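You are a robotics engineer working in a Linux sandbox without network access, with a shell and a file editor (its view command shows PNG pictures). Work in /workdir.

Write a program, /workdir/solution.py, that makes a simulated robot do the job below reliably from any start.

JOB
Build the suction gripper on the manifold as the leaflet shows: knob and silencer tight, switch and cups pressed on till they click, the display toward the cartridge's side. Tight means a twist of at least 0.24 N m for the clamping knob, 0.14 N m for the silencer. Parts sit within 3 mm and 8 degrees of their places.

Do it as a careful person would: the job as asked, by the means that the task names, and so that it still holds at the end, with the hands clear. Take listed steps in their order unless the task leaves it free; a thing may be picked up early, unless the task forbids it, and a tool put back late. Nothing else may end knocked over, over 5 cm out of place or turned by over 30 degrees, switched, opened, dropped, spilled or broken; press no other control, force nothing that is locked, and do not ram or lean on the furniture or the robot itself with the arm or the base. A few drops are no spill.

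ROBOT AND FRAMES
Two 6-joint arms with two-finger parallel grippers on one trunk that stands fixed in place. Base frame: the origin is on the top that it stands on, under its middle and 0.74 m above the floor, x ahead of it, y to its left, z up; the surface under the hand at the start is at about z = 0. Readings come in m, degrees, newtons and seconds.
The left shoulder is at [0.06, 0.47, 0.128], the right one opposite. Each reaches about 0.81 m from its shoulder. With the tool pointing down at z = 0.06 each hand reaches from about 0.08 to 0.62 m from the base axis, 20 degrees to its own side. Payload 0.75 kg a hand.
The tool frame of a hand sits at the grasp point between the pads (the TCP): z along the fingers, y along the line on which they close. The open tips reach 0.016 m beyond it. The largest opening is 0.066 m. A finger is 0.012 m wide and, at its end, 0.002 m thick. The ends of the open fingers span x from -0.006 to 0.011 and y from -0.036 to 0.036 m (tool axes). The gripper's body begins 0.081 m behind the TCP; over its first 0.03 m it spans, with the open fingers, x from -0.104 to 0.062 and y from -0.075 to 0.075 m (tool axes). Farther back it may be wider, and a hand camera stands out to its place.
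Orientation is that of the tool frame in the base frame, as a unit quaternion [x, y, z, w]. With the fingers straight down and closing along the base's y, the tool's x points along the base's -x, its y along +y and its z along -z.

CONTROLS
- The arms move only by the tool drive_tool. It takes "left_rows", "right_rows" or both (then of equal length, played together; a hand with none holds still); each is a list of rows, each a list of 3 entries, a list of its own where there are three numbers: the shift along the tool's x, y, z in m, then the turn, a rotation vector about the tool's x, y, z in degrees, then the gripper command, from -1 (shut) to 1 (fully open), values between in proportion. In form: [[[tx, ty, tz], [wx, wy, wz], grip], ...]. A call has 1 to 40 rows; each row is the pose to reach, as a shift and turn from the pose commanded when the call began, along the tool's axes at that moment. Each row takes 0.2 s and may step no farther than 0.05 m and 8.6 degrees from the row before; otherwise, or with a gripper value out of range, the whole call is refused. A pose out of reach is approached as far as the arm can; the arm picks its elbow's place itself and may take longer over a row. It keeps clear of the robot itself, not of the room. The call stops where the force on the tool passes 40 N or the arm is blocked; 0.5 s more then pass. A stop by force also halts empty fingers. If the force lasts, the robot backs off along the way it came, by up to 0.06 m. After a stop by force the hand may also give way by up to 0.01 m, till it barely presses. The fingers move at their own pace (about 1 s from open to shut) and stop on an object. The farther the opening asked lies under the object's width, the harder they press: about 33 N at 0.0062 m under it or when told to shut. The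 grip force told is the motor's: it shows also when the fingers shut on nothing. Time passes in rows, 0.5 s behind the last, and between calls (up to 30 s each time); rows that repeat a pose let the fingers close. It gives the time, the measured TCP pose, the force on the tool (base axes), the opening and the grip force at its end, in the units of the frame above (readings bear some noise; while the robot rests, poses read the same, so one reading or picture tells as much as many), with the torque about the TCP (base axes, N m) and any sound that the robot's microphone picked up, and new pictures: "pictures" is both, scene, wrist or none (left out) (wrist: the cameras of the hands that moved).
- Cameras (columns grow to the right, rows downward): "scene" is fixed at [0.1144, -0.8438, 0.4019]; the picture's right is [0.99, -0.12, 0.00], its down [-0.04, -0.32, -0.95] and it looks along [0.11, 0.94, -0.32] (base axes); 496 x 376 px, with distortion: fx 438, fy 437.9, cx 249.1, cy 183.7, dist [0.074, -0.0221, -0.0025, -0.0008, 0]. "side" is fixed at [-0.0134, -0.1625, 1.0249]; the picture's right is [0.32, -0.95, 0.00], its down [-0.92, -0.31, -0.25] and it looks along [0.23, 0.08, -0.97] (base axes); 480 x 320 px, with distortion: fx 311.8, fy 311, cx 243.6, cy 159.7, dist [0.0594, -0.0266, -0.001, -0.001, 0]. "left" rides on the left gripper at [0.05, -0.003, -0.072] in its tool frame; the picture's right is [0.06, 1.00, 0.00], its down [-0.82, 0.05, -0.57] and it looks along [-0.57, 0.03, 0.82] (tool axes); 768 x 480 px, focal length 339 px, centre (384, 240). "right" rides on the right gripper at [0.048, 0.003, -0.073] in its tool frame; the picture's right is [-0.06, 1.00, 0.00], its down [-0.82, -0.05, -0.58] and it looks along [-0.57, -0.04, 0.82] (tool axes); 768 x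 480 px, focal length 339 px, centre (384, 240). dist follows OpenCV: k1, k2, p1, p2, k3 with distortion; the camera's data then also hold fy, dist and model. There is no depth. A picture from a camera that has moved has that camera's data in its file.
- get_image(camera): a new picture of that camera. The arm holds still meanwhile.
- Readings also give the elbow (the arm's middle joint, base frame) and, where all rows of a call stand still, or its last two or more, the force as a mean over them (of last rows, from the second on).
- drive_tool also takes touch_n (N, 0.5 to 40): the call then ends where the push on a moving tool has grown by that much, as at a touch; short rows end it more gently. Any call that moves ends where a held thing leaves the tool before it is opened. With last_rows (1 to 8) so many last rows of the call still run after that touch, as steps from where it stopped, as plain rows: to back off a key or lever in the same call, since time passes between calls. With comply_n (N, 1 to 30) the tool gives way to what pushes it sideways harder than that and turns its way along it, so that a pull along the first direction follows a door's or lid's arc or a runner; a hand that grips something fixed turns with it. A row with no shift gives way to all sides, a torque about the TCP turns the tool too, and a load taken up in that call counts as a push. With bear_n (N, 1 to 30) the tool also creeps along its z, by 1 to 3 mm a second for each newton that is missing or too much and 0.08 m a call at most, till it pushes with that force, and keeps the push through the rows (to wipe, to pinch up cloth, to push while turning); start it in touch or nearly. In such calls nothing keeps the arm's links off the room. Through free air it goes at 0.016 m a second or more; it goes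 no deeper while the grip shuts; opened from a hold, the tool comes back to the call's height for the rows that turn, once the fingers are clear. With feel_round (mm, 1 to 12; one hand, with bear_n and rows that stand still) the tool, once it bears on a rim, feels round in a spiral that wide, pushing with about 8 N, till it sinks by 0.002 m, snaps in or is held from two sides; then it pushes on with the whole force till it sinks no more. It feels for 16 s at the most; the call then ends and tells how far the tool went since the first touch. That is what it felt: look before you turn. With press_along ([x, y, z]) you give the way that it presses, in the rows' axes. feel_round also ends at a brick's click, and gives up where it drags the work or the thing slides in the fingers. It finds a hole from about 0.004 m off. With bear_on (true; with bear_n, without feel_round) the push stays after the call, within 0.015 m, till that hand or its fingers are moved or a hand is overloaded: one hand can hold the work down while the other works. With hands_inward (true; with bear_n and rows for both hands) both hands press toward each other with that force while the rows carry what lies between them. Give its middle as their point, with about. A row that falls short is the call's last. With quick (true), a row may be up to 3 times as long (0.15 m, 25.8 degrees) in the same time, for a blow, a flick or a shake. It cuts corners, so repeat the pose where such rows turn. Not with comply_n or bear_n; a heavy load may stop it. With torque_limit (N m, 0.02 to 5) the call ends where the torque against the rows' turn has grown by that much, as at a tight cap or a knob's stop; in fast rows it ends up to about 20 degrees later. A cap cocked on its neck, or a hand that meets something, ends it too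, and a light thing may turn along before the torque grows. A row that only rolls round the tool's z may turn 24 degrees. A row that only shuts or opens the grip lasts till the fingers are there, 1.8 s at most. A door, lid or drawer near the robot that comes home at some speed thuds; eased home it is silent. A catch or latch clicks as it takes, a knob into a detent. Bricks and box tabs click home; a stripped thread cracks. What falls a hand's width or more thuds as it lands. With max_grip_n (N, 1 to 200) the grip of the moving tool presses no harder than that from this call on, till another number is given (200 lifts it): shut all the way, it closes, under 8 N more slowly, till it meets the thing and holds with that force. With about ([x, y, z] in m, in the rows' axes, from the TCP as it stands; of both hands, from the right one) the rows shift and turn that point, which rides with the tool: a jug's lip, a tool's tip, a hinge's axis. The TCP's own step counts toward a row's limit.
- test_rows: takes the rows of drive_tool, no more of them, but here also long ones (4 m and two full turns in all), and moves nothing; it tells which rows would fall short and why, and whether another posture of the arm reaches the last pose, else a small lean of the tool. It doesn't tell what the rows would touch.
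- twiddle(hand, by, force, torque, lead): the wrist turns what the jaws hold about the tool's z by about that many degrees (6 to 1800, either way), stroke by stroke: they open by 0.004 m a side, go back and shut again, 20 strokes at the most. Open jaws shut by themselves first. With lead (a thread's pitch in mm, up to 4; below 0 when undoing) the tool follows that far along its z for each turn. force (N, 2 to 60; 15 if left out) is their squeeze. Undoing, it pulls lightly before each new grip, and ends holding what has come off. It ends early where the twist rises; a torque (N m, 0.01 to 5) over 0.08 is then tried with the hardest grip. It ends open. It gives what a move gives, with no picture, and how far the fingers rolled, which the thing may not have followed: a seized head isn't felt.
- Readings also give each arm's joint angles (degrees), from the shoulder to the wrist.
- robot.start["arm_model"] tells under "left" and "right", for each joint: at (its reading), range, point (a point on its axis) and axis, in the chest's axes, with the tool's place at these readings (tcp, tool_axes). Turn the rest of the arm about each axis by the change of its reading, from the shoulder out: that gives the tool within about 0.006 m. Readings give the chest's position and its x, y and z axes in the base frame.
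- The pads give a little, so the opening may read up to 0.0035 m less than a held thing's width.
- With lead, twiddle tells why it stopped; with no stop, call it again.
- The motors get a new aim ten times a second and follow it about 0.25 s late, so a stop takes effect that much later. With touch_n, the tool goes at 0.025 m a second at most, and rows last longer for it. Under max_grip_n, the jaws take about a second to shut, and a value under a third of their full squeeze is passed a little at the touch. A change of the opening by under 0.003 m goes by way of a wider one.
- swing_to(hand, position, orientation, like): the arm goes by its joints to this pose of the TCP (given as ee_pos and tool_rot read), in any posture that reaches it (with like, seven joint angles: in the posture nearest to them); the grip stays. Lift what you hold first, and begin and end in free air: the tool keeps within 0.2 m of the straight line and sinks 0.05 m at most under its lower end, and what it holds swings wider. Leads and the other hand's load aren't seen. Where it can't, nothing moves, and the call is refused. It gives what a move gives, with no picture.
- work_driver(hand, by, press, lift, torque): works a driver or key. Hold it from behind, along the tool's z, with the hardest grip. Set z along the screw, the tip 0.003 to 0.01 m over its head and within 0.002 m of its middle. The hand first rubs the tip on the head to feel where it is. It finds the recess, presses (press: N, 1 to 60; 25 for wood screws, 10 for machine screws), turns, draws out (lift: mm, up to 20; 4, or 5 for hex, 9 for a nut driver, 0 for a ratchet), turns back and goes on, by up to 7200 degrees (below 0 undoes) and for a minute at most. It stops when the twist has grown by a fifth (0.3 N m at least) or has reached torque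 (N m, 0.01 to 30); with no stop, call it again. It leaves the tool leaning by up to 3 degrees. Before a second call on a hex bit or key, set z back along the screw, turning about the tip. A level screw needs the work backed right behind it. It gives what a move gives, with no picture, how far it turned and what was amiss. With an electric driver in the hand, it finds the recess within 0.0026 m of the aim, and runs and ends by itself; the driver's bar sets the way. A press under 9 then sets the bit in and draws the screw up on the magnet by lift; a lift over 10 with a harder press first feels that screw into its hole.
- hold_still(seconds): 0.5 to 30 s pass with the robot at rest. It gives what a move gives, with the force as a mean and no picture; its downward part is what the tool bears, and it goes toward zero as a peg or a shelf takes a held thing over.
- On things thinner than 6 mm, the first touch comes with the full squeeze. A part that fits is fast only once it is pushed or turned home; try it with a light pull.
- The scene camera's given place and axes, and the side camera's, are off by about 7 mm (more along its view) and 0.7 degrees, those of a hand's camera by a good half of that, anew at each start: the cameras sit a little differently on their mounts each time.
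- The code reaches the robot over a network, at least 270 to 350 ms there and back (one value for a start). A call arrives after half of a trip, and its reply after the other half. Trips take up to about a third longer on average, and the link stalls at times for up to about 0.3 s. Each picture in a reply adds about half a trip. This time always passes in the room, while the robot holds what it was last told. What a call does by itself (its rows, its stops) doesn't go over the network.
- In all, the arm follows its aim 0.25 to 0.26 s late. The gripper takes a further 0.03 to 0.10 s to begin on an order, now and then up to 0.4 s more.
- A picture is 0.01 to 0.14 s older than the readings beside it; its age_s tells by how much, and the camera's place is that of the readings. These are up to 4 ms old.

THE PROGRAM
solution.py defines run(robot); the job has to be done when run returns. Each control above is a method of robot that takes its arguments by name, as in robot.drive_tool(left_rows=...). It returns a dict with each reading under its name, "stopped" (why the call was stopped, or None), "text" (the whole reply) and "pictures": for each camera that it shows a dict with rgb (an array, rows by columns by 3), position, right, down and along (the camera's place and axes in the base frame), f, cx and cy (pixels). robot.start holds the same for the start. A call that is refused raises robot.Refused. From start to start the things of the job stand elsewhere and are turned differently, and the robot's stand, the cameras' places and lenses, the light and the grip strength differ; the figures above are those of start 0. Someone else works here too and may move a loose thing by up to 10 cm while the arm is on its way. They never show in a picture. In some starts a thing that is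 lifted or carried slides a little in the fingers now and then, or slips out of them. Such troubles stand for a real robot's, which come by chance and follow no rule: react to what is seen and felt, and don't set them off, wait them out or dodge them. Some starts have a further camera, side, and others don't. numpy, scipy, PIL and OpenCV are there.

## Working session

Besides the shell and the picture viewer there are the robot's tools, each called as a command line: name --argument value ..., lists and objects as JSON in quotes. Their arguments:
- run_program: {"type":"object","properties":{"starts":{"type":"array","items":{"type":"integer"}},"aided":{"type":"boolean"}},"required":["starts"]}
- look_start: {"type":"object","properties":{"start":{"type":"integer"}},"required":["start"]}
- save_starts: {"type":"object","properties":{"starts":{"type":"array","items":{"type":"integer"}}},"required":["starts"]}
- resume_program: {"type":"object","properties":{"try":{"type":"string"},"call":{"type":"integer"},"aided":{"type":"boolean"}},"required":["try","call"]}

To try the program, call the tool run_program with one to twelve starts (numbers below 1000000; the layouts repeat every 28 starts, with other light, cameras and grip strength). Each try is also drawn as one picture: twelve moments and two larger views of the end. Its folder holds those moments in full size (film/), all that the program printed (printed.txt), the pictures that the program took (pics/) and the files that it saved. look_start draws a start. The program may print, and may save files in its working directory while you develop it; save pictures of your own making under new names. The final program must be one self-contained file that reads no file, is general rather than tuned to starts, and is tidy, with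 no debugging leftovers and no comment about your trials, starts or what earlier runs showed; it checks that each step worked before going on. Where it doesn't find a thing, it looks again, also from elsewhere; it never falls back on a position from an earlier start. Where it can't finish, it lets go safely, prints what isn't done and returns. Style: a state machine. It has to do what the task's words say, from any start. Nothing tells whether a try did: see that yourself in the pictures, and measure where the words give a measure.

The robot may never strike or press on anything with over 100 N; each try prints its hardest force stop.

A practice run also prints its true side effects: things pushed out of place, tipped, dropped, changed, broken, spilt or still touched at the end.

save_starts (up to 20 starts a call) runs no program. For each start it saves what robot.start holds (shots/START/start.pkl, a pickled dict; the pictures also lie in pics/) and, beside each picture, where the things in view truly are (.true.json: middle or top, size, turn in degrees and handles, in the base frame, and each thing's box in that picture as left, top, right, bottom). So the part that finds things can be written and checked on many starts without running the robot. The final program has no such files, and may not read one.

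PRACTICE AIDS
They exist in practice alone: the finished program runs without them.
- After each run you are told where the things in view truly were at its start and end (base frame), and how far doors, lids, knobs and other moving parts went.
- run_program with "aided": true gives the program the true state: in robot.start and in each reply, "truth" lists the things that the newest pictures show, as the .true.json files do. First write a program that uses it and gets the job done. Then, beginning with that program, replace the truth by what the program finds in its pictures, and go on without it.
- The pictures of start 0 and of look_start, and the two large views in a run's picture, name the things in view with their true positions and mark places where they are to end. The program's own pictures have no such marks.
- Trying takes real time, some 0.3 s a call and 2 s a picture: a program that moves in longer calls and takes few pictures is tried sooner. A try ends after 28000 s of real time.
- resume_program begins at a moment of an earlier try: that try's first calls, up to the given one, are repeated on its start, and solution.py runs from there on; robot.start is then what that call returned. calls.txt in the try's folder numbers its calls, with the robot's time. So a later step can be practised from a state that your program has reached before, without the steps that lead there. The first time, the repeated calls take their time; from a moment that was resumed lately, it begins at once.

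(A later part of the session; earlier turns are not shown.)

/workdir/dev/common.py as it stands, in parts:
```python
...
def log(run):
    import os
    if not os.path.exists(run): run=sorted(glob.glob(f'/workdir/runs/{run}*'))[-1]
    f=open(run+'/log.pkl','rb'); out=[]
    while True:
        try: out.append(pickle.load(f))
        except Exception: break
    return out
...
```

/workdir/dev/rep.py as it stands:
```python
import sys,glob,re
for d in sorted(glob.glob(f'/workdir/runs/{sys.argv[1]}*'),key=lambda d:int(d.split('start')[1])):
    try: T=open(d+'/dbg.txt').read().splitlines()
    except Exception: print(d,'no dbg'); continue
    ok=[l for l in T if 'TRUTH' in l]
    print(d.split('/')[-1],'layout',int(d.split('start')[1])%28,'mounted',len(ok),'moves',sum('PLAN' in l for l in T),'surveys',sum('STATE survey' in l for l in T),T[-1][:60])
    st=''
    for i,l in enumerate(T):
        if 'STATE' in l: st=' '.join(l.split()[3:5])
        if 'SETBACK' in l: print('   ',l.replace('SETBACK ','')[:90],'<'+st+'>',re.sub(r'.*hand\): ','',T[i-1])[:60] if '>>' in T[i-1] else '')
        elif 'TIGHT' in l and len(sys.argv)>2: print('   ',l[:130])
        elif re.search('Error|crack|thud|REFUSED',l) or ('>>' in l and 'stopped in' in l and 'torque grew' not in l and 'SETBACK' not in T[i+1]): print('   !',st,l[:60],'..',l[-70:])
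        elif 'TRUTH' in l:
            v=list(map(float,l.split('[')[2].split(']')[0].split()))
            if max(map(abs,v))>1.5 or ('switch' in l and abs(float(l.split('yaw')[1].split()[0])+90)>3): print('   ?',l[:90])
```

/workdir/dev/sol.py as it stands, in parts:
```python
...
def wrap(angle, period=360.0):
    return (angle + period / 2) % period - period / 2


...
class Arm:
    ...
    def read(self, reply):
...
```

run_program --starts '[56,57,58,59,60,61,62,63,64,65,66,67]' --aided true

```text
start 56: the program ran to its end; ended at 1306 s after 656 calls; force stops 0; side effects: none; picture: runs/015_start56/film.png
truly, at the start (base frame, m): ejector cartridge middle [0.282, 0.19, 0.01], turned 74.0 degrees; cross plate middle [0.368, 0.269, 0.006], turned -20.0 degrees; spring plunger middle [0.187, -0.094, 0.025], turned -108.0 degrees; spring plunger middle [0.241, -0.284, 0.025], turned 174.0 degrees; spring plunger middle [0.38, -0.308, 0.025], turned -121.0 degrees; spring plunger middle [0.11, -0.068, 0.025], turned 43.0 degrees; clamping knob middle [0.192, -0.329, 0.014], turned -107.0 degrees; silencer middle [0.325, 0.131, 0.033], turned 67.0 degrees; vacuum switch middle [0.174, 0.36, 0.014], turned -7.0 degrees; suction cup middle [0.401, 0.004, 0.013], turned -135.0 degrees; suction cup middle [0.1, 0.083, 0.013], turned 19.0 degrees; suction cup middle [0.247, -0.109, 0.013], turned -89.0 degrees; suction cup middle [0.417, -0.096, 0.013], turned -95.0 degrees; plunger holder middle [0.29, -0.24, 0.008], turned -90.0 degrees; leaflet middle [0.585, 0.034, 0.133], turned -90.0 degrees; fittings holder middle [0.192, 0.24, 0.012], turned -102.0 degrees
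truly, at the end (base frame, m): ejector cartridge middle [0.31, 0.0, 0.039], turned -90.0 degrees; cross plate middle [0.33, 0.001, 0.064], turned -45.0 degrees; spring plunger middle [0.378, 0.049, 0.082], turned -78.0 degrees; spring plunger middle [0.378, -0.047, 0.082], turned 159.0 degrees; spring plunger middle [0.282, 0.049, 0.082], turned -106.0 degrees; spring plunger middle [0.282, -0.047, 0.082], turned 119.0 degrees; clamping knob middle [0.33, 0.0, 0.084], turned -118.0 degrees; silencer middle [0.33, -0.053, 0.083], turned 26.0 degrees; vacuum switch middle [0.33, 0.053, 0.071], turned -90.0 degrees; suction cup middle [0.282, -0.047, 0.112], turned -104.0 degrees; suction cup middle [0.378, 0.049, 0.112], turned 35.0 degrees; suction cup middle [0.378, -0.047, 0.112], turned -74.0 degrees; suction cup middle [0.282, 0.049, 0.112], turned -125.0 degrees; plunger holder middle [0.29, -0.24, 0.008], turned -90.0 degrees; fittings holder middle [0.192, 0.24, 0.012], turned -102.0 degrees
Setback: the cup is not where it was.

start 57: the program ran to its end; ended at 1490 s after 764 calls; force stops 0; side effects: none; picture: runs/015_start57/film.png
truly, at the start (base frame, m): ejector cartridge middle [0.121, 0.206, 0.01], turned 25.0 degrees; cross plate middle [0.4, 0.314, 0.006], turned 94.0 degrees; spring plunger middle [0.255, -0.039, 0.025], turned -171.0 degrees; spring plunger middle [0.467, 0.181, 0.025], turned 133.0 degrees; spring plunger middle [0.455, 0.009, 0.025], turned 122.0 degrees; spring plunger middle [0.412, -0.037, 0.025], turned -85.0 degrees; clamping knob middle [0.161, -0.13, 0.014], turned -98.0 degrees; silencer middle [0.483, 0.057, 0.033], turned 71.0 degrees; vacuum switch middle [0.303, 0.071, 0.012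], turned 21.0 degrees; suction cup middle [0.193, -0.301, 0.013], turned 148.0 degrees; suction cup middle [0.392, 0.14, 0.013], turned 148.0 degrees; suction cup middle [0.138, 0.074, 0.013], turned 74.0 degrees; suction cup middle [0.462, -0.128, 0.013], turned -5.0 degrees; plunger holder middle [0.34, -0.19, 0.008], turned -90.0 degrees; fittings holder middle [0.24, 0.285, 0.012], turned -90.0 degrees; leaflet middle [0.616, 0.05, 0.133], turned -89.0 degrees
truly, at the end (base frame, m): ejector cartridge middle [0.36, 0.05, 0.039], turned -90.0 degrees; cross plate middle [0.38, 0.05, 0.064], turned 45.0 degrees; spring plunger middle [0.428, 0.002, 0.082], turned 143.0 degrees; spring plunger middle [0.332, 0.098, 0.082], turned 89.0 degrees; spring plunger middle [0.428, 0.097, 0.082], turned 78.0 degrees; spring plunger middle [0.332, 0.002, 0.082], turned -144.0 degrees; clamping knob middle [0.38, 0.05, 0.084], turned -92.0 degrees; silencer middle [0.38, -0.003, 0.083], turned 59.0 degrees; vacuum switch middle [0.38, 0.103, 0.071], turned -90.0 degrees; suction cup middle [0.332, 0.098, 0.112], turned -152.0 degrees; suction cup middle [0.428, 0.097, 0.112], turned -167.0 degrees; suction cup middle [0.332, 0.002, 0.112], turned 165.0 degrees; suction cup middle [0.428, 0.002, 0.112], turned -4.0 degrees; fittings holder middle [0.24, 0.285, 0.012], turned -90.0 degrees; plunger holder middle [0.34, -0.19, 0.008], turned -90.0 degrees
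Setback: the cross plate did not go home.
Setback: the switch did not go home.
Setback: the cup is not where it was.

start 58: the program ran to its end; ended at 1193 s after 597 calls; force stops 0; side effects: none; picture: runs/015_start58/film.png
truly, at the start (base frame, m): ejector cartridge middle [0.246, 0.332, 0.017], turned 81.0 degrees; cross plate middle [0.46, 0.344, 0.006], turned 78.0 degrees; spring plunger middle [0.251, 0.086, 0.025], turned 67.0 degrees; spring plunger middle [0.144, 0.202, 0.025], turned -128.0 degrees; spring plunger middle [0.107, -0.303, 0.025], turned -46.0 degrees; spring plunger middle [0.424, -0.119, 0.025], turned -152.0 degrees; clamping knob middle [0.089, 0.101, 0.014], turned -176.0 degrees; silencer middle [0.282, 0.485, 0.033], turned -41.0 degrees; vacuum switch middle [0.114, 0.026, 0.022], turned -95.0 degrees; suction cup middle [0.422, 0.21, 0.013], turned -17.0 degrees; suction cup middle [0.245, -0.286, 0.013], turned -131.0 degrees; suction cup middle [0.193, 0.044, 0.013], turned 49.0 degrees; suction cup middle [0.221, -0.161, 0.013], turned -59.0 degrees; fittings holder middle [0.177, 0.325, 0.012], turned -77.0 degrees; plunger holder middle [0.29, -0.14, 0.008], turned -90.0 degrees
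truly, at the end (base frame, m): ejector cartridge middle [0.31, 0.1, 0.039], turned -90.0 degrees; cross plate middle [0.33, 0.1, 0.064], turned 45.0 degrees; spring plunger middle [0.379, 0.053, 0.082], turned 95.0 degrees; spring plunger middle [0.378, 0.148, 0.082], turned -83.0 degrees; spring plunger middle [0.282, 0.052, 0.082], turned -3.0 degrees; spring plunger middle [0.282, 0.148, 0.082], turned -123.0 degrees; clamping knob middle [0.33, 0.1, 0.084], turned 49.0 degrees; silencer middle [0.33, 0.047, 0.083], turned -112.0 degrees; vacuum switch middle [0.33, 0.153, 0.071], turned -91.0 degrees; suction cup middle [0.282, 0.052, 0.112], turned 12.0 degrees; suction cup middle [0.379, 0.053, 0.112], turned -132.0 degrees; suction cup middle [0.378, 0.148, 0.112], turned 78.0 degrees; suction cup middle [0.282, 0.148, 0.112], turned -45.0 degrees; fittings holder middle [0.177, 0.325, 0.012], turned -77.0 degrees; plunger holder middle [0.29, -0.14, 0.008], turned -90.0 degrees

start 59: the program ran to its end; ended at 1703 s after 900 calls; force stops 0; side effects: none; picture: runs/015_start59/film.png
truly, at the start (base frame, m): ejector cartridge middle [0.237, 0.282, 0.01], turned 13.0 degrees; cross plate middle [0.454, 0.175, 0.006], turned 175.0 degrees; spring plunger middle [0.296, -0.139, 0.025], turned -16.0 degrees; spring plunger middle [0.522, 0.028, 0.025], turned -15.0 degrees; spring plunger middle [0.492, -0.045, 0.025], turned -35.0 degrees; spring plunger middle [0.478, -0.221, 0.025], turned 151.0 degrees; clamping knob middle [0.134, -0.051, 0.014], turned -114.0 degrees; silencer middle [0.416, 0.336, 0.033], turned 120.0 degrees; vacuum switch middle [0.221, 0.125, 0.022], turned -171.0 degrees; suction cup middle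 [0.17, -0.318, 0.013], turned -115.0 degrees; suction cup middle [0.365, 0.013, 0.013], turned 22.0 degrees; suction cup middle [0.463, -0.117, 0.013], turned 23.0 degrees; suction cup middle [0.31, -0.397, 0.013], turned -73.0 degrees; plunger holder middle [0.39, -0.24, 0.008], turned -90.0 degrees; fittings holder middle [0.297, 0.212, 0.012], turned -93.0 degrees; leaflet middle [0.698, -0.023, 0.133], turned -89.0 degrees
truly, at the end (base frame, m): ejector cartridge middle [0.41, 0.0, 0.039], turned -91.0 degrees; cross plate middle [0.43, 0.0, 0.064], turned 137.0 degrees; spring plunger middle [0.384, -0.05, 0.082], turned -47.0 degrees; spring plunger middle [0.38, 0.046, 0.082], turned -28.0 degrees; spring plunger middle [0.476, 0.05, 0.082], turned 76.0 degrees; spring plunger middle [0.48, -0.046, 0.082], turned 138.0 degrees; clamping knob middle [0.43, 0.0, 0.084], turned -65.0 degrees; silencer middle [0.43, -0.053, 0.083], turned 74.0 degrees; vacuum switch middle [0.43, 0.053, 0.071], turned -90.0 degrees; suction cup middle [0.384, -0.05, 0.112], turned -121.0 degrees; suction cup middle [0.476, 0.05, 0.112], turned -22.0 degrees; suction cup middle [0.38, 0.046, 0.112], turned 58.0 degrees; suction cup middle [0.48, -0.046, 0.112], turned -42.0 degrees; plunger holder middle [0.39, -0.24, 0.008], turned -90.0 degrees; fittings holder middle [0.3, 0.21, 0.012], turned -94.0 degrees
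Setback: the cup is not where it was.
Setback: the cup did not go home.
Setback: the cup did not go home.

start 60: the program ran to its end; ended at 1240 s after 603 calls; force stops 0; side effects: none; picture: runs/015_start60/film.png
truly, at the start (base frame, m): ejector cartridge middle [0.28, 0.152, 0.01], turned 102.0 degrees; cross plate middle [0.301, 0.327, 0.006], turned -87.0 degrees; spring plunger middle [0.163, -0.084, 0.025], turned 118.0 degrees; spring plunger middle [0.105, 0.086, 0.025], turned 12.0 degrees; spring plunger middle [0.053, -0.148, 0.025], turned 55.0 degrees; spring plunger middle [0.313, -0.347, 0.025], turned 112.0 degrees; clamping knob middle [0.022, -0.219, 0.014], turned 19.0 degrees; silencer middle [0.047, 0.143, 0.033], turned 18.0 degrees; vacuum switch middle [0.007, 0.283, 0.022], turned 94.0 degrees; suction cup middle [0.2, 0.14, 0.013], turned 132.0 degrees; suction cup middle [0.106, 0.144, 0.013], turned 162.0 degrees; suction cup middle [0.213, 0.022, 0.013], turned 83.0 degrees; suction cup middle [0.372, -0.154, 0.013], turned -92.0 degrees; plunger holder middle [0.24, -0.19, 0.008], turned -90.0 degrees; leaflet middle [0.556, 0.07, 0.133], turned -87.0 degrees; fittings holder middle [0.14, 0.285, 0.012], turned -90.0 degrees
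truly, at the end (base frame, m): ejector cartridge middle [0.26, 0.05, 0.039], turned -90.0 degrees; cross plate middle [0.28, 0.05, 0.064], turned -135.0 degrees; spring plunger middle [0.232, 0.098, 0.082], turned 148.0 degrees; spring plunger middle [0.328, 0.098, 0.082], turned 41.0 degrees; spring plunger middle [0.328, 0.001, 0.082], turned -5.0 degrees; spring plunger middle [0.232, 0.002, 0.082], turned 110.0 degrees; clamping knob middle [0.28, 0.05, 0.084], turned -26.0 degrees; silencer middle [0.28, -0.003, 0.083], turned 63.0 degrees; vacuum switch middle [0.28, 0.103, 0.071], turned -90.0 degrees; suction cup middle [0.232, 0.098, 0.112], turned 147.0 degrees; suction cup middle [0.328, 0.098, 0.112], turned 177.0 degrees; suction cup middle [0.328, 0.001, 0.112], turned 127.0 degrees; suction cup middle [0.232, 0.002, 0.112], turned -91.0 degrees; fittings holder middle [0.14, 0.285, 0.012], turned -90.0 degrees; plunger holder middle [0.24, -0.19, 0.008], turned -90.0 degrees
Setback: the cup did not go home.

start 61: the program ran to its end; ended at 1462 s after 782 calls; force stops 0; side effects: none; picture: runs/015_start61/film.png
truly, at the start (base frame, m): ejector cartridge middle [0.338, 0.304, 0.01], turned 152.0 degrees; cross plate middle [0.435, 0.274, 0.006], turned 100.0 degrees; spring plunger middle [0.094, -0.225, 0.025], turned -163.0 degrees; spring plunger middle [0.362, -0.007, 0.025], turned -27.0 degrees; spring plunger middle [0.472, -0.398, 0.025], turned 78.0 degrees; spring plunger middle [0.327, -0.171, 0.025], turned 93.0 degrees; clamping knob middle [0.254, 0.037, 0.014], turned -8.0 degrees; silencer middle [0.258, -0.022, 0.033], turned 38.0 degrees; vacuum switch middle [0.194, 0.126, 0.012], turned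 81.0 degrees; suction cup middle [0.496, -0.295, 0.013], turned -158.0 degrees; suction cup middle [0.148, -0.011, 0.013], turned 171.0 degrees; suction cup middle [0.118, -0.287, 0.013], turned -29.0 degrees; suction cup middle [0.219, -0.263, 0.013], turned 76.0 degrees; plunger holder middle [0.39, -0.24, 0.008], turned -90.0 degrees; fittings holder middle [0.253, 0.246, 0.012], turned -101.0 degrees; leaflet middle [0.696, 0.068, 0.133], turned -87.0 degrees
truly, at the end (base frame, m): ejector cartridge middle [0.41, 0.0, 0.039], turned 90.0 degrees; cross plate middle [0.43, 0.0, 0.064], turned 45.0 degrees; spring plunger middle [0.382, -0.049, 0.082], turned 122.0 degrees; spring plunger middle [0.478, 0.048, 0.082], turned 55.0 degrees; spring plunger middle [0.382, 0.048, 0.082], turned 123.0 degrees; spring plunger middle [0.478, -0.048, 0.082], turned 67.0 degrees; clamping knob middle [0.43, 0.0, 0.084], turned -7.0 degrees; silencer middle [0.43, -0.053, 0.083], turned 11.0 degrees; vacuum switch middle [0.43, 0.053, 0.071], turned -90.0 degrees; suction cup middle [0.382, 0.048, 0.112], turned -113.0 degrees; suction cup middle [0.478, 0.048, 0.112], turned -158.0 degrees; suction cup middle [0.382, -0.049, 0.112], turned -74.0 degrees; suction cup middle [0.478, -0.048, 0.112], turned 61.0 degrees; plunger holder middle [0.39, -0.24, 0.008], turned -90.0 degrees; fittings holder middle [0.252, 0.246, 0.012], turned -100.0 degrees
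Setback: the left arm stopped short.

start 62: the program ran to its end; ended at 1235 s after 630 calls; force stops 0; side effects: none; picture: runs/015_start62/film.png
truly, at the start (base frame, m): ejector cartridge middle [0.307, 0.195, 0.01], turned -78.0 degrees; cross plate middle [0.374, 0.369, 0.006], turned 178.0 degrees; spring plunger middle [0.482, -0.007, 0.025], turned -9.0 degrees; spring plunger middle [0.385, 0.136, 0.025], turned 52.0 degrees; spring plunger middle [0.265, -0.029, 0.025], turned -102.0 degrees; spring plunger middle [0.164, -0.242, 0.025], turned 26.0 degrees; clamping knob middle [0.099, 0.074, 0.014], turned -50.0 degrees; silencer middle [0.43, 0.227, 0.033], turned -6.0 degrees; vacuum switch middle [0.274, 0.092, 0.022], turned 6.0 degrees; suction cup middle [0.171, -0.186, 0.013], turned -128.0 degrees; suction cup middle [0.499, -0.107, 0.013], turned 121.0 degrees; suction cup middle [0.453, -0.197, 0.013], turned -86.0 degrees; suction cup middle [0.273, -0.301, 0.013], turned 14.0 degrees; plunger holder middle [0.34, -0.19, 0.008], turned -90.0 degrees; fittings holder middle [0.231, 0.288, 0.012], turned -90.0 degrees; leaflet middle [0.651, 0.106, 0.133], turned -91.0 degrees
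truly, at the end (base frame, m): ejector cartridge middle [0.36, 0.05, 0.039], turned -90.0 degrees; cross plate middle [0.38, 0.05, 0.064], turned 135.0 degrees; spring plunger middle [0.332, 0.098, 0.082], turned -54.0 degrees; spring plunger middle [0.332, 0.002, 0.082], turned 96.0 degrees; spring plunger middle [0.428, 0.098, 0.082], turned -70.0 degrees; spring plunger middle [0.428, 0.003, 0.082], turned -19.0 degrees; clamping knob middle [0.38, 0.05, 0.084], turned -152.0 degrees; silencer middle [0.38, -0.003, 0.083], turned -36.0 degrees; vacuum switch middle [0.38, 0.103, 0.071], turned -90.0 degrees; suction cup middle [0.428, 0.098, 0.112], turned -98.0 degrees; suction cup middle [0.428, 0.003, 0.112], turned 121.0 degrees; suction cup middle [0.332, 0.098, 0.112], turned -56.0 degrees; suction cup middle [0.332, 0.002, 0.112], turned 14.0 degrees; fittings holder middle [0.234, 0.28, 0.012], turned -89.0 degrees; plunger holder middle [0.34, -0.19, 0.008], turned -90.0 degrees
Setback: the left arm stopped short.

start 63: the program ran to its end; ended at 1356 s after 705 calls; force stops 0; side effects: none; picture: runs/015_start63/film.png
truly, at the start (base frame, m): ejector cartridge middle [0.1, 0.11, 0.01], turned 120.0 degrees; cross plate middle [0.378, 0.254, 0.006], turned -97.0 degrees; spring plunger middle [0.398, -0.032, 0.025], turned -45.0 degrees; spring plunger middle [0.392, -0.087, 0.025], turned 13.0 degrees; spring plunger middle [0.265, -0.003, 0.025], turned 150.0 degrees; spring plunger middle [0.357, -0.094, 0.025], turned 170.0 degrees; clamping knob middle [0.104, 0.189, 0.014], turned 89.0 degrees; silencer middle [0.254, -0.052, 0.033], turned -91.0 degrees; vacuum switch middle [0.306, 0.397, 0.022], turned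 -59.0 degrees; suction cup middle [0.418, -0.161, 0.013], turned -25.0 degrees; suction cup middle [0.001, -0.222, 0.013], turned 11.0 degrees; suction cup middle [0.162, -0.156, 0.013], turned 147.0 degrees; suction cup middle [0.129, -0.264, 0.013], turned 167.0 degrees; plunger holder middle [0.29, -0.24, 0.008], turned -90.0 degrees; fittings holder middle [0.19, 0.235, 0.012], turned -90.0 degrees; leaflet middle [0.586, -0.081, 0.133], turned -92.0 degrees
truly, at the end (base frame, m): ejector cartridge middle [0.31, 0.0, 0.039], turned -90.0 degrees; cross plate middle [0.33, 0.0, 0.064], turned -135.0 degrees; spring plunger middle [0.379, 0.048, 0.082], turned 50.0 degrees; spring plunger middle [0.282, -0.048, 0.082], turned -75.0 degrees; spring plunger middle [0.378, -0.049, 0.082], turned -3.0 degrees; spring plunger middle [0.283, 0.048, 0.082], turned 110.0 degrees; clamping knob middle [0.33, 0.0, 0.084], turned 65.0 degrees; silencer middle [0.33, -0.053, 0.083], turned 159.0 degrees; vacuum switch middle [0.33, 0.053, 0.071], turned -91.0 degrees; suction cup middle [0.282, -0.048, 0.112], turned -28.0 degrees; suction cup middle [0.283, 0.048, 0.112], turned -34.0 degrees; suction cup middle [0.379, 0.048, 0.112], turned 164.0 degrees; suction cup middle [0.378, -0.049, 0.112], turned 137.0 degrees; plunger holder middle [0.29, -0.24, 0.008], turned -90.0 degrees; fittings holder middle [0.19, 0.235, 0.012], turned -90.0 degrees
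Setback: the cup did not go home.

start 64: the program ran to its end; ended at 1273 s after 677 calls; force stops 0; side effects: none; picture: runs/015_start64/film.png
truly, at the start (base frame, m): ejector cartridge middle [0.302, 0.102, 0.01], turned 129.0 degrees; cross plate middle [0.35, 0.186, 0.006], turned -1.0 degrees; spring plunger middle [0.138, 0.061, 0.025], turned -13.0 degrees; spring plunger middle [0.283, -0.108, 0.025], turned 8.0 degrees; spring plunger middle [0.167, -0.064, 0.025], turned 34.0 degrees; spring plunger middle [0.383, -0.151, 0.025], turned 30.0 degrees; clamping knob middle [0.213, 0.019, 0.014], turned -163.0 degrees; silencer middle [0.143, 0.117, 0.033], turned -32.0 degrees; vacuum switch middle [0.068, 0.102, 0.022], turned 160.0 degrees; suction cup middle [0.061, -0.146, 0.013], turned -95.0 degrees; suction cup middle [0.416, 0.053, 0.013], turned -58.0 degrees; suction cup middle [0.237, -0.049, 0.013], turned -160.0 degrees; suction cup middle [0.194, -0.265, 0.013], turned -33.0 degrees; plunger holder middle [0.29, -0.24, 0.008], turned -90.0 degrees; leaflet middle [0.579, -0.109, 0.133], turned -84.0 degrees; fittings holder middle [0.19, 0.235, 0.012], turned -90.0 degrees
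truly, at the end (base frame, m): ejector cartridge middle [0.31, 0.0, 0.039], turned -89.0 degrees; cross plate middle [0.33, 0.0, 0.064], turned -45.0 degrees; spring plunger middle [0.378, 0.047, 0.082], turned 47.0 degrees; spring plunger middle [0.378, -0.049, 0.082], turned -22.0 degrees; spring plunger middle [0.282, -0.049, 0.082], turned -10.0 degrees; spring plunger middle [0.282, 0.047, 0.082], turned 47.0 degrees; clamping knob middle [0.33, 0.0, 0.084], turned 170.0 degrees; silencer middle [0.33, -0.053, 0.083], turned -46.0 degrees; vacuum switch middle [0.33, 0.053, 0.071], turned -90.0 degrees; suction cup middle [0.282, 0.047, 0.112], turned -125.0 degrees; suction cup middle [0.282, -0.049, 0.112], turned -43.0 degrees; suction cup middle [0.378, 0.047, 0.112], turned -145.0 degrees; suction cup middle [0.378, -0.049, 0.112], turned -48.0 degrees; plunger holder middle [0.29, -0.24, 0.008], turned -90.0 degrees; fittings holder middle [0.19, 0.235, 0.012], turned -90.0 degrees; leaflet middle [0.579, -0.109, 0.133], turned -84.0 degrees

start 65: the program ran to its end; ended at 1185 s after 636 calls; force stops 0; side effects: none; picture: runs/015_start65/film.png
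truly, at the start (base frame, m): ejector cartridge middle [0.207, 0.14, 0.01], turned -138.0 degrees; cross plate middle [0.505, 0.32, 0.006], turned -167.0 degrees; spring plunger middle [0.325, 0.135, 0.025], turned 125.0 degrees; spring plunger middle [0.193, 0.027, 0.025], turned -78.0 degrees; spring plunger middle [0.364, -0.354, 0.025], turned 29.0 degrees; spring plunger middle [0.317, -0.065, 0.025], turned -101.0 degrees; clamping knob middle [0.275, 0.048, 0.014], turned 122.0 degrees; silencer middle [0.12, 0.276, 0.033], turned -134.0 degrees; vacuum switch middle [0.308, 0.357, 0.022], turned 145.0 degrees; suction cup middle [0.464, -0.027, 0.013], turned 95.0 degrees; suction cup middle [0.464, -0.15, 0.013], turned -152.0 degrees; suction cup middle [0.405, -0.133, 0.013], turned 77.0 degrees; suction cup middle [0.123, -0.201, 0.013], turned 46.0 degrees; plunger holder middle [0.34, -0.19, 0.008], turned -90.0 degrees; fittings holder middle [0.24, 0.285, 0.012], turned -90.0 degrees; leaflet middle [0.617, -0.007, 0.133], turned -94.0 degrees
truly, at the end (base frame, m): ejector cartridge middle [0.36, 0.05, 0.039], turned -90.0 degrees; cross plate middle [0.38, 0.05, 0.064], turned 134.0 degrees; spring plunger middle [0.332, 0.098, 0.082], turned 123.0 degrees; spring plunger middle [0.429, 0.098, 0.082], turned -35.0 degrees; spring plunger middle [0.332, 0.002, 0.082], turned 43.0 degrees; spring plunger middle [0.427, 0.001, 0.082], turned -147.0 degrees; clamping knob middle [0.38, 0.05, 0.084], turned 165.0 degrees; silencer middle [0.38, -0.003, 0.083], turned -119.0 degrees; vacuum switch middle [0.38, 0.103, 0.071], turned -90.0 degrees; suction cup middle [0.332, 0.002, 0.112], turned 50.0 degrees; suction cup middle [0.332, 0.098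, 0.112], turned -137.0 degrees; suction cup middle [0.427, 0.001, 0.112], turned 78.0 degrees; suction cup middle [0.429, 0.098, 0.112], turned 91.0 degrees; fittings holder middle [0.24, 0.285, 0.012], turned -90.0 degrees; plunger holder middle [0.34, -0.19, 0.008], turned -90.0 degrees

start 66: the program ran to its end; ended at 972 s after 434 calls; force stops 0; side effects: none; picture: runs/015_start66/film.png
truly, at the start (base frame, m): ejector cartridge middle [0.239, 0.274, 0.01], turned -79.0 degrees; cross plate middle [0.315, 0.18, 0.006], turned -64.0 degrees; spring plunger middle [0.316, -0.266, 0.025], turned -87.0 degrees; spring plunger middle [0.336, -0.096, 0.025], turned 146.0 degrees; spring plunger middle [0.14, -0.045, 0.025], turned -50.0 degrees; spring plunger middle [0.3, 0.043, 0.025], turned -144.0 degrees; clamping knob middle [0.132, -0.211, 0.014], turned 82.0 degrees; silencer middle [-0.043, 0.205, 0.033], turned -45.0 degrees; vacuum switch middle [0.256, 0.071, 0.014], turned -14.0 degrees; suction cup middle [0.387, -0.163, 0.013], turned 145.0 degrees; suction cup middle [0.189, -0.05, 0.013], turned 176.0 degrees; suction cup middle [0.317, -0.412, 0.013], turned 90.0 degrees; suction cup middle [0.199, -0.133, 0.013], turned 108.0 degrees; leaflet middle [0.545, -0.043, 0.133], turned -89.0 degrees; plunger holder middle [0.24, -0.29, 0.008], turned -90.0 degrees; fittings holder middle [0.14, 0.185, 0.012], turned -90.0 degrees
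truly, at the end (base frame, m): ejector cartridge middle [0.26, -0.05, 0.039], turned -90.0 degrees; cross plate middle [0.28, -0.05, 0.064], turned -45.0 degrees; spring plunger middle [0.316, -0.266, 0.025], turned -87.0 degrees; spring plunger middle [0.168, 0.039, 0.025], turned -125.0 degrees; spring plunger middle [0.223, 0.342, 0.025], turned -20.0 degrees; spring plunger middle [0.3, 0.043, 0.025], turned -144.0 degrees; clamping knob middle [0.28, -0.05, 0.084], turned 18.0 degrees; silencer middle [-0.043, 0.205, 0.033], turned -45.0 degrees; vacuum switch middle [0.256, 0.071, 0.014], turned -14.0 degrees; suction cup middle [0.387, -0.163, 0.013], turned 145.0 degrees; suction cup middle [0.122, -0.14, 0.013], turned -94.0 degrees; suction cup middle [0.317, -0.412, 0.013], turned 90.0 degrees; suction cup middle [0.199, -0.133, 0.013], turned 108.0 degrees; plunger holder middle [0.24, -0.29, 0.008], turned -90.0 degrees; fittings holder middle [0.14, 0.185, 0.012], turned -90.0 degrees
Setback: the knob is not where it was.
Not done: silencer 1 of 1 is not mounted.
Not done: switch 1 of 1 is not mounted.
Not done: plunger 1 of 4 is not mounted.
Not done: plunger 2 of 4 is not mounted.
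Not done: plunger 3 of 4 is not mounted.
Not done: plunger 4 of 4 is not mounted.
Not done: cup 1 of 4 is not mounted.
Not done: cup 2 of 4 is not mounted.
Not done: cup 3 of 4 is not mounted.
Not done: cup 4 of 4 is not mounted.

start 67: the program ran to its end; ended at 1363 s after 708 calls; force stops 0; side effects: none; picture: runs/015_start67/film.png
truly, at the start (base frame, m): ejector cartridge middle [0.301, 0.135, 0.01], turned -76.0 degrees; cross plate middle [0.384, 0.251, 0.006], turned -3.0 degrees; spring plunger middle [0.229, -0.237, 0.025], turned 0.0 degrees; spring plunger middle [0.431, -0.085, 0.025], turned 88.0 degrees; spring plunger middle [0.31, -0.334, 0.025], turned 17.0 degrees; spring plunger middle [0.359, -0.065, 0.025], turned 80.0 degrees; clamping knob middle [0.412, -0.154, 0.014], turned -117.0 degrees; silencer middle [0.333, 0.389, 0.033], turned -7.0 degrees; vacuum switch middle [0.176, 0.07, 0.022], turned -73.0 degrees; suction cup middle [0.208, 0.01, 0.013], turned 167.0 degrees; suction cup middle [0.291, -0.004, 0.013], turned -165.0 degrees; suction cup middle [0.102, 0.022, 0.013], turned -120.0 degrees; suction cup middle [0.224, -0.154, 0.013], turned -175.0 degrees; plunger holder middle [0.34, -0.19, 0.008], turned -90.0 degrees; leaflet middle [0.602, 0.146, 0.133], turned -96.0 degrees; fittings holder middle [0.24, 0.285, 0.012], turned -90.0 degrees
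truly, at the end (base frame, m): ejector cartridge middle [0.36, 0.05, 0.039], turned -90.0 degrees; cross plate middle [0.38, 0.05, 0.064], turned -45.0 degrees; spring plunger middle [0.428, 0.002, 0.082], turned -45.0 degrees; spring plunger middle [0.332, 0.001, 0.082], turned 71.0 degrees; spring plunger middle [0.332, 0.098, 0.082], turned 47.0 degrees; spring plunger middle [0.428, 0.098, 0.082], turned 80.0 degrees; clamping knob middle [0.38, 0.05, 0.084], turned -34.0 degrees; silencer middle [0.38, -0.003, 0.083], turned 176.0 degrees; vacuum switch middle [0.38, 0.103, 0.071], turned -90.0 degrees; suction cup middle [0.428, 0.098, 0.112], turned -163.0 degrees; suction cup middle [0.332, 0.098, 0.112], turned 165.0 degrees; suction cup middle [0.332, 0.001, 0.112], turned -16.0 degrees; suction cup middle [0.428, 0.002, 0.112], turned 169.0 degrees; fittings holder middle [0.24, 0.285, 0.012], turned -90.0 degrees; plunger holder middle [0.34, -0.19, 0.008], turned -90.0 degrees; leaflet middle [0.602, 0.146, 0.133], turned -96.0 degrees
```

```bash
cd /workdir; python3 dev/rep.py 015 t
```

```text
015_start56 layout 0 mounted 13 moves 17 surveys 1 [656 1306s] real 1567.15 cpu 66.39
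    [88 230s] the cup is not where it was <reach cup> 
    [231 521s] TIGHT knob [0.   0.14 0.25 0.28 0.34 0.44] 7
    [333 724s] TIGHT silencer [0.   0.13 0.21 0.24 0.3  0.3 ] 7
015_start57 layout 1 mounted 13 moves 19 surveys 1 [764 1490s] real 1732.39 cpu 69.71
    [203 444s] the cross plate did not go home <press cross> 
    [321 683s] TIGHT knob [0.   0.2  0.19 0.26 0.29 0.4  0.46] 7
    [424 887s] TIGHT silencer [0.   0.2  0.21 0.21 0.26 0.26 0.28 0.29] 7
    [475 982s] the switch did not go home <press switch> 
    [679 1336s] the cup is not where it was <reach cup> 
015_start58 layout 2 mounted 13 moves 15 surveys 1 [597 1193s] real 1478.66 cpu 61.91
    [253 563s] TIGHT knob [0.   0.18 0.1  0.26 0.2  0.23 0.28 0.34 0.35 0.42] 7
    [331 722s] TIGHT silencer [0.   0.21 0.2  0.26 0.22 0.25 0.26 0.28 0.35] 7
015_start59 layout 3 mounted 13 moves 19 surveys 1 [900 1703s] real 2021.96 cpu 72.49
    [402 771s] TIGHT knob [0.   0.15 0.21 0.18 0.25 0.3  0.3  0.33 0.45] 16
    [497 968s] TIGHT silencer [0.   0.1  0.22 0.24 0.22 0.24 0.28 0.22 0.25 0.34] 7
   ? [583 1110s] TRUTH plunger [-2.1  1.9 -0.5] yaw 76.0 tilt 0 mine 0.0
   ? [622 1178s] TRUTH plunger [ 1.9  2.1 -0.5] yaw 138.0 tilt 0 mine 0.0
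   ? [660 1242s] TRUTH plunger [-1.9 -2.1 -0.5] yaw -28.0 tilt 0 mine 0.0
   ? [698 1313s] TRUTH plunger [ 2.1 -1.9 -0.5] yaw -48.0 tilt 0 mine 0.0
   ? [730 1367s] TRUTH cup [-2.1  1.9  0.3] yaw -22.0 tilt 0 mine 0.0
   ? [757 1413s] TRUTH cup [1.9 2.1 0.3] yaw -42.0 tilt 0 mine 0.0
    [761 1421s] the cup is not where it was <reach cup> 
   ? [796 1493s] TRUTH cup [-1.9 -2.1  0.3] yaw 58.0 tilt 0 mine 0.0
    [825 1553s] the cup did not go home <press cup> 
    [847 1598s] the cup did not go home <press cup> 
   ? [893 1684s] TRUTH cup [ 2.1 -1.9  0.3] yaw -121.0 tilt 0 mine 0.0
015_start60 layout 4 mounted 13 moves 14 surveys 1 [603 1240s] real 1521.36 cpu 58.15
    [248 553s] TIGHT knob [0.   0.18 0.16 0.24 0.31 0.3  0.4  0.47] 7
    [318 710s] TIGHT silencer [0.   0.11 0.24 0.24 0.24 0.26 0.28 0.28 0.44] 7
    [577 1194s] the cup did not go home <press cup> 
015_start61 layout 5 mounted 13 moves 16 surveys 1 [782 1462s] real 1792.72 cpu 63.2
    [352 697s] TIGHT knob [0.   0.2  0.21 0.22 0.28 0.31 0.35 0.38 0.44] 17
    [442 874s] TIGHT silencer [0.   0.21 0.19 0.21 0.25 0.29 0.27] 7
    [509 990s] the left arm stopped short <align switch> [509 990s]    >> drive_tool left hand out of reach, approach
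015_start62 layout 6 mounted 12 moves 15 surveys 1 [630 1235s] real 1539.54 cpu 60.34
    [256 563s] TIGHT knob [0.   0.18 0.18 0.26 0.3  0.38 0.46] 7
    [257 565s] the left arm stopped short <release knob> [257 565s]    >> drive_tool left hand out of reach, approach
    [342 732s] TIGHT silencer [0.   0.09 0.15 0.25 0.25 0.3  0.24 0.28 0.37] 7
015_start63 layout 7 mounted 13 moves 16 surveys 2 [705 1356s] real 1655.43 cpu 64.42
    [324 680s] TIGHT knob [0.   0.15 0.19 0.26 0.21 0.25 0.12 0.23 0.28 0.31 0.41 0.45] 7
    [405 846s] TIGHT silencer [0.   0.13 0.26 0.25 0.25 0.27 0.28 0.31] 8
    [683 1317s] the cup did not go home <press cup> 
015_start64 layout 8 mounted 13 moves 17 surveys 1 [677 1272s] real 1499.06 cpu 62.44
    [287 592s] TIGHT knob [0.   0.21 0.28 0.3  0.33 0.47] 7
    [385 788s] TIGHT silencer [0.   0.22 0.2  0.24 0.24 0.25 0.29 0.33] 7
015_start65 layout 9 mounted 13 moves 15 surveys 1 [636 1185s] real 1456.36 cpu 60.78
    [254 538s] TIGHT knob [0.   0.15 0.27 0.34 0.38 0.4 ] 7
    [344 704s] TIGHT silencer [0.   0.24 0.21 0.23 0.22 0.26 0.25 0.33] 7
015_start66 layout 10 mounted 3 moves 7 surveys 4 [434 972s] real 1181.89 cpu 65.76
    [258 566s] the knob is not where it was <reach knob> 
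    [336 738s] TIGHT knob [0.   0.13 0.16 0.22 0.19 0.3  0.34 0.34 0.38 0.38] 7
015_start67 layout 11 mounted 13 moves 16 surveys 1 [708 1363s] real 1636.25 cpu 61.66
    [313 669s] TIGHT knob [0.   0.17 0.25 0.23 0.26 0.31 0.39 0.38] 10
    [419 865s] TIGHT silencer [0.   0.24 0.21 0.26 0.28 0.27 0.26 0.28 0.34] 8
```

```bash
cd /workdir && mkdir -p snap && cp -r src snap/src015; cat > dev/t29.py <<'E'
from rp import *
import sys
for d in sorted(glob.glob(f'/workdir/runs/{sys.argv[1]}*')):
    T=open(d+'/dbg.txt').read().splitlines(); o=[]
    for k in ('knob','silencer'):
        a=[l for l in T if '  truth '+k in l]; b=[l for l in T if 'TRUTH '+k in l]
        y=lambda l:float(l.split('yaw')[1].split()[0])
        if a and b: o.append('%s %4.0f'%(k,wrap(y(a[-1])-y(b[-1]))))
    L=log(d); ff=[max(r.get(s+'_finger_force',0) for _,_,_,r in L) for s in ('left','right')]
    cy=[(n,t['yaw']) for n,_,_,r in L for t in r.get('truth') or [] if 'cross' in t['name'] and abs(t['centre'][2]-.064)<.001]
    print(d[-2:],o,ff,[c for c,p in zip(cy,[(0,999)]+cy) if c[1]!=p[1]][:9])
E
cd dev; python3 t29.py 015
```

```text
56 ['knob   26', 'silencer   -4'] [33.7, 34.2] [(166, -45.0)]
57 ['knob   11', 'silencer   -1'] [26.1, 25.7] [(227, 45.0)]
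58 ['knob   29', 'silencer   15'] [33.9, 33.7] [(185, 45.0)]
59 ['knob   11', 'silencer    0'] [28.9, 28.8] [(207, 135.0), (321, 134.0), (345, 135.0), (346, 137.0)]
60 ['knob   14', 'silencer    0'] [33.8, 33.8] [(168, -135.0)]
61 ['knob   14', 'silencer   12'] [29.7, 29.7] [(188, 45.0)]
62 ['silencer    1'] [31.0, 30.7] [(185, 135.0)]
63 ['knob   13', 'silencer  125'] [24.8, 25.0] [(240, -135.0)]
64 ['knob   13', 'silencer    0'] [34.0, 33.7] [(210, -45.0)]
65 ['knob   12', 'silencer    0'] [34.1, 33.8] [(173, 134.0)]
66 ['knob   35'] [33.9, 33.7] [(250, -45.0)]
67 ['knob  -23', 'silencer  131'] [28.8, 29.0] [(189, -45.0)]
```

```bash
cd /workdir && show(){ awk -F'[][ ]' -v a=$2 -v b=$3 '$2>=a && $2<=b' runs/015_start$1/dbg.txt | grep -v "steer\|STATE" | sed -e 's/  */ /g' -e 's/slid .*open/open/' | cut -c1-150; echo; }; show 57 190 203; show 57 459 475; show 59 808 825; show 60 562 577
```

```text
[191 422s] held 0.86 191 [ 0.03 0.02 -0.12 -0.09 -0.07 -0.18] open 19.6
[191 422s] truth cross plate [ 0.2 -0.2 -0.8] yaw 45.0 tilt 0 mine 0.08
[191 422s] base 0.81 53 [ 0.38 -0.21 -0.02 -0.14 0.46 -0.54]
[193 426s] held 0.85 191 [ 0.01 0.01 -0.02 -0.02 0.05 -0.02] open 19.6
[193 426s] truth cross plate [-0.1 0.4 -0.3] yaw 45.0 tilt 1 mine 0.57
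[193 426s] base 0.81 52 [ 0.43 -0.07 -0.24 -0.28 0.22 -0.47]
[196 429s] aligned [-0.22 -0.44 10.39 -0.11 0.74 -0.18] F [-1.7 3.2 -2.2] open 19.6
[197 431s] pushed 8.4 2.0 [ 1.42 0.17 8.5 0.13 0.48 -0.05] F [-3.7 5.8 5.8] open 19.6
[198 434s] wiggled [ 3.03 0.7 6.16 -0.03 0.54 0.09] F [-2.6 3.6 4.5] open 19.6
[199 437s] wiggled [2.42 1.46 4.17 0.2 0.89 0.01] F [-6. 7.5 0.4] open 19.6
[200 438s] pushed 2.0 0.0 [ 2.36 1.4 4.08 0.2 0.87 -0.04] F [-5.1 7.5 3.3] open 19.6
[201 439s] pushed 0.0 5.0 [ 2.48 1.42 4.02 0.05 0.94 -0.16] F [-3.9 4.7 9.9] open 19.6
[202 442s] wiggled [ 2.49 1.42 3.98 0.2 0.88 -0.04] F [-2.7 6.3 9.5] open 19.6
[203 444s] eased [ 2.55 1.4 4.03 0.04 0.95 -0.01] F [-2.5 4.7 5.7] open 19.6
[203 444s] SETBACK the cross plate did not go home

[461 951s] aligned [ 0.24 -0.4 11.76 0.7 0.09 -0.08] F [-2.3 2.9 -0.4] open 26.9
[462 952s] pushed 8.8 2.0 [ 3.35 -3.38 8.68 0.23 -0.39 0.12] F [-2. 1.9 3.7] open 26.9
[463 955s] wiggled [ 3.88 -3.65 8.68 0.14 -0.3 0.36] F [-2.1 1. 3. ] open 26.9
[464 958s] wiggled [ 4.4 -3.03 8.69 0.47 -0.48 0.05] F [-2.7 2. 3.5] open 26.9
[465 962s] wiggled [ 3.95 -3.87 8.69 0.4 -0.39 0.12] F [-1.4 0.9 2.5] open 26.9
[466 963s] pushed 3.0 0.0 [ 3.95 -3.9 8.6 0.22 -0.23 0.1 ] F [-0.6 0.4 11.8] open 26.9
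[467 964s] pushed 0.0 5.0 [ 3.95 -4. 8.5 0.22 -0.23 0.19] F [-1. 2. 11.2] open 26.9
[468 967s] wiggled [ 4.46 -4.38 8.48 0.23 -0.4 0.04] F [ 0.3 0. 13.1] open 26.9
[469 968s] pushed 0.0 5.0 [ 4.55 -4.49 8.47 0.06 -0.4 0.04] F [ 1.2 -0.5 17.9] open 26.9
[470 971s] wiggled [ 4.46 -4.3 8.49 0.22 -0.24 0.03] F [ 2.1 -2.4 17.2] open 26.9
[471 973s] pushed 0.0 5.0 [ 4.46 -4.41 8.39 0.05 -0.25 -0.13] F [-1. -1.1 19.7] open 26.9
[472 976s] wiggled [ 4.41 -4.25 8.39 0.3 -0.32 0.03] F [ 0.4 0.5 18.2] open 26.9
[473 977s] pushed 0.0 5.0 [ 4.36 -4.31 8.3 0.05 -0.08 0.02] F [ 2.1 -1.7 24.3] open 26.9
[474 980s] wiggled [ 4.26 -4. 8.21 0.38 -0.24 0.03] F [ 1.9 -2.1 24. ] open 26.9
[475 982s] eased [ 4.21 -4.05 8.51 0.3 -0.16 0.02] F [ 0.4 -1. 11.4] open 26.9
[475 982s] SETBACK the switch did not go home

[808 1516s] held 0.85 64 [ 0.29 0.03 -0.33 -0.13 0.46 0.09] open 30.6
[808 1516s] truth cup [ 0.1 0.7 -0.3] yaw -70.0 tilt 2 mine 1.19
[808 1516s] base 0.66 40 [ 0.31 0.26 -0.61 -0.26 0.05 1.41]
[810 1520s] held 0.85 65 [ 0.08 0.08 -0.3 -0.27 -0.02 0.25] open 30.6
[810 1520s] truth cup [ 0.3 0.3 -0.7] yaw -69.0 tilt 1 mine 0.43
[810 1520s] base 0.67 26 [ 0.9 0.63 0.05 -0.04 0.02 0.87]
[811 1522s] aligned [-0.15 0.15 11.74 -0.14 0.33 -0.22] F [1.1 3. 1.6] open 30.6
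[812 1523s] pushed 8.7 2.0 [-0.35 0.49 8.35 -0.08 0.41 -0.38] F [-1. -1.3 7.9] open 30.6
[813 1526s] wiggled [ 0.21 0.62 8.33 -0.1 0.43 -0.18] F [-0.4 -0.9 5.9] open 30.4
[814 1529s] wiggled [ 0.48 0.78 8.25 -0.11 0.43 -0.03] F [-1.1 -2.9 5.5] open 30.4
[815 1532s] wiggled [ 1.49 0.99 8.25 -0.09 0.05 -0.37] F [0.9 0.4 8.8] open 30.4
[816 1534s] pushed 3.0 0.0 [ 1.09 0.91 8.15 -0.06 0.16 -0.26] F [-0.4 0.1 8.8] open 30.4
[817 1535s] pushed 0.0 5.0 [ 0.96 0.93 7.94 -0.13 0.31 -0.28] F [-2.9 -2.4 12.8] open 30.4
[818 1538s] wiggled [ 1.58 1.06 7.86 -0.19 0.21 -0.03] F [-1.1 -1. 13.1] open 30.4
[819 1539s] pushed 0.0 5.0 [ 1.44 1.2 7.76 -0.19 0.21 -0.03] F [-1.2 -0.5 15.5] open 30.4
[820 1542s] wiggled [ 0.87 1.36 7.65 -0.27 0.36 0.07] F [-2.7 -2.6 14.6] open 30.4
[821 1544s] pushed 0.0 5.0 [ 0.87 1.51 7.54 -0.27 0.36 0.07] F [ 1.2 0.6 20.7] open 30.3
[822 1547s] wiggled [ 1.24 2.24 6.75 -0.15 0.31 0.09] F [ 3.5 4.7 20.9] open 30.3
[823 1548s] pushed 0.0 5.0 [ 0.83 2.64 5.82 -0.54 0.32 0.34] F [ 1.2 2. 21.1] open 30.2
[824 1551s] wiggled [-0.89 1.51 2.07 -0.48 1.15 0.07] F [-0.1 -0.5 19.8] open 29.0
[825 1553s] eased [-0.81 1.58 2.31 -0.32 1.23 -0.07] F [ 0.2 1.2 10.2] open 29.0
[825 1553s] SETBACK the cup did not go home

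[563 1162s] aligned [ 0.12 0.18 15.25 -0.11 0.1 -0.09] F [-2.4 -5.6 -2.5] open 29.3
[564 1164s] pushed 12.2 2.0 [ 1.13 0.67 9.44 -0.35 0.45 0.12] F [-2.3 -6.2 6.1] open 29.3
[565 1167s] wiggled [ 1.64 1.2 9.75 -0.44 0.24 0.26] F [ 0.1 -0.3 8. ] open 29.3
[566 1170s] wiggled [ 1.99 1.42 9.66 -0.44 0.24 0.26] F [-0.3 -2.8 5.4] open 29.3
[567 1173s] wiggled [ 2.69 1.57 9.44 -0.44 0.23 0.15] F [ 0.6 -1.8 5.5] open 29.3
[568 1175s] pushed 3.0 0.0 [ 2.69 1.57 9.34 -0.44 0.23 0.15] F [-0.9 -2.7 8.5] open 29.3
[569 1176s] pushed 0.0 5.0 [ 2.69 1.57 9.24 -0.43 0.23 0.15] F [ 0.3 1.7 15.8] open 29.3
[570 1179s] wiggled [ 3.35 1.7 9.07 -0.52 0.02 0.15] F [ 1.2 1.7 16.6] open 29.3
[571 1180s] pushed 0.0 5.0 [ 3.37 1.49 8.95 -0.48 0.13 0.15] F [ 0.2 1.8 17.7] open 29.3
[572 1184s] wiggled [ 4.05 1.44 8.66 -0.5 0.02 -0.1 ] F [ 0.7 1.6 17.7] open 29.3
[573 1185s] pushed 0.0 5.0 [ 4.15 1.31 8.27 -0.46 0.13 -0.1 ] F [ 2.7 3.3 20.6] open 29.3
[574 1188s] wiggled [ 2.32 0.03 0.77 -0.94 1.09 0.2 ] F [-0.1 0.4 16.6] open 29.3
[575 1189s] pushed 0.0 5.0 [ 1.41 -0.01 1.07 -1.01 1.23 0.2 ] F [ 0.8 0.1 20.3] open 29.3
[576 1192s] wiggled [ 1.74 0.14 0.97 -1.04 1.12 0.09] F [ 1.1 0.6 20.6] open 29.3
[577 1194s] eased [ 2.03 0.27 1.15 -0.87 0.93 0.11] F [-0.3 1.6 6.4] open 29.3
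[577 1194s] SETBACK the cup did not go home
```

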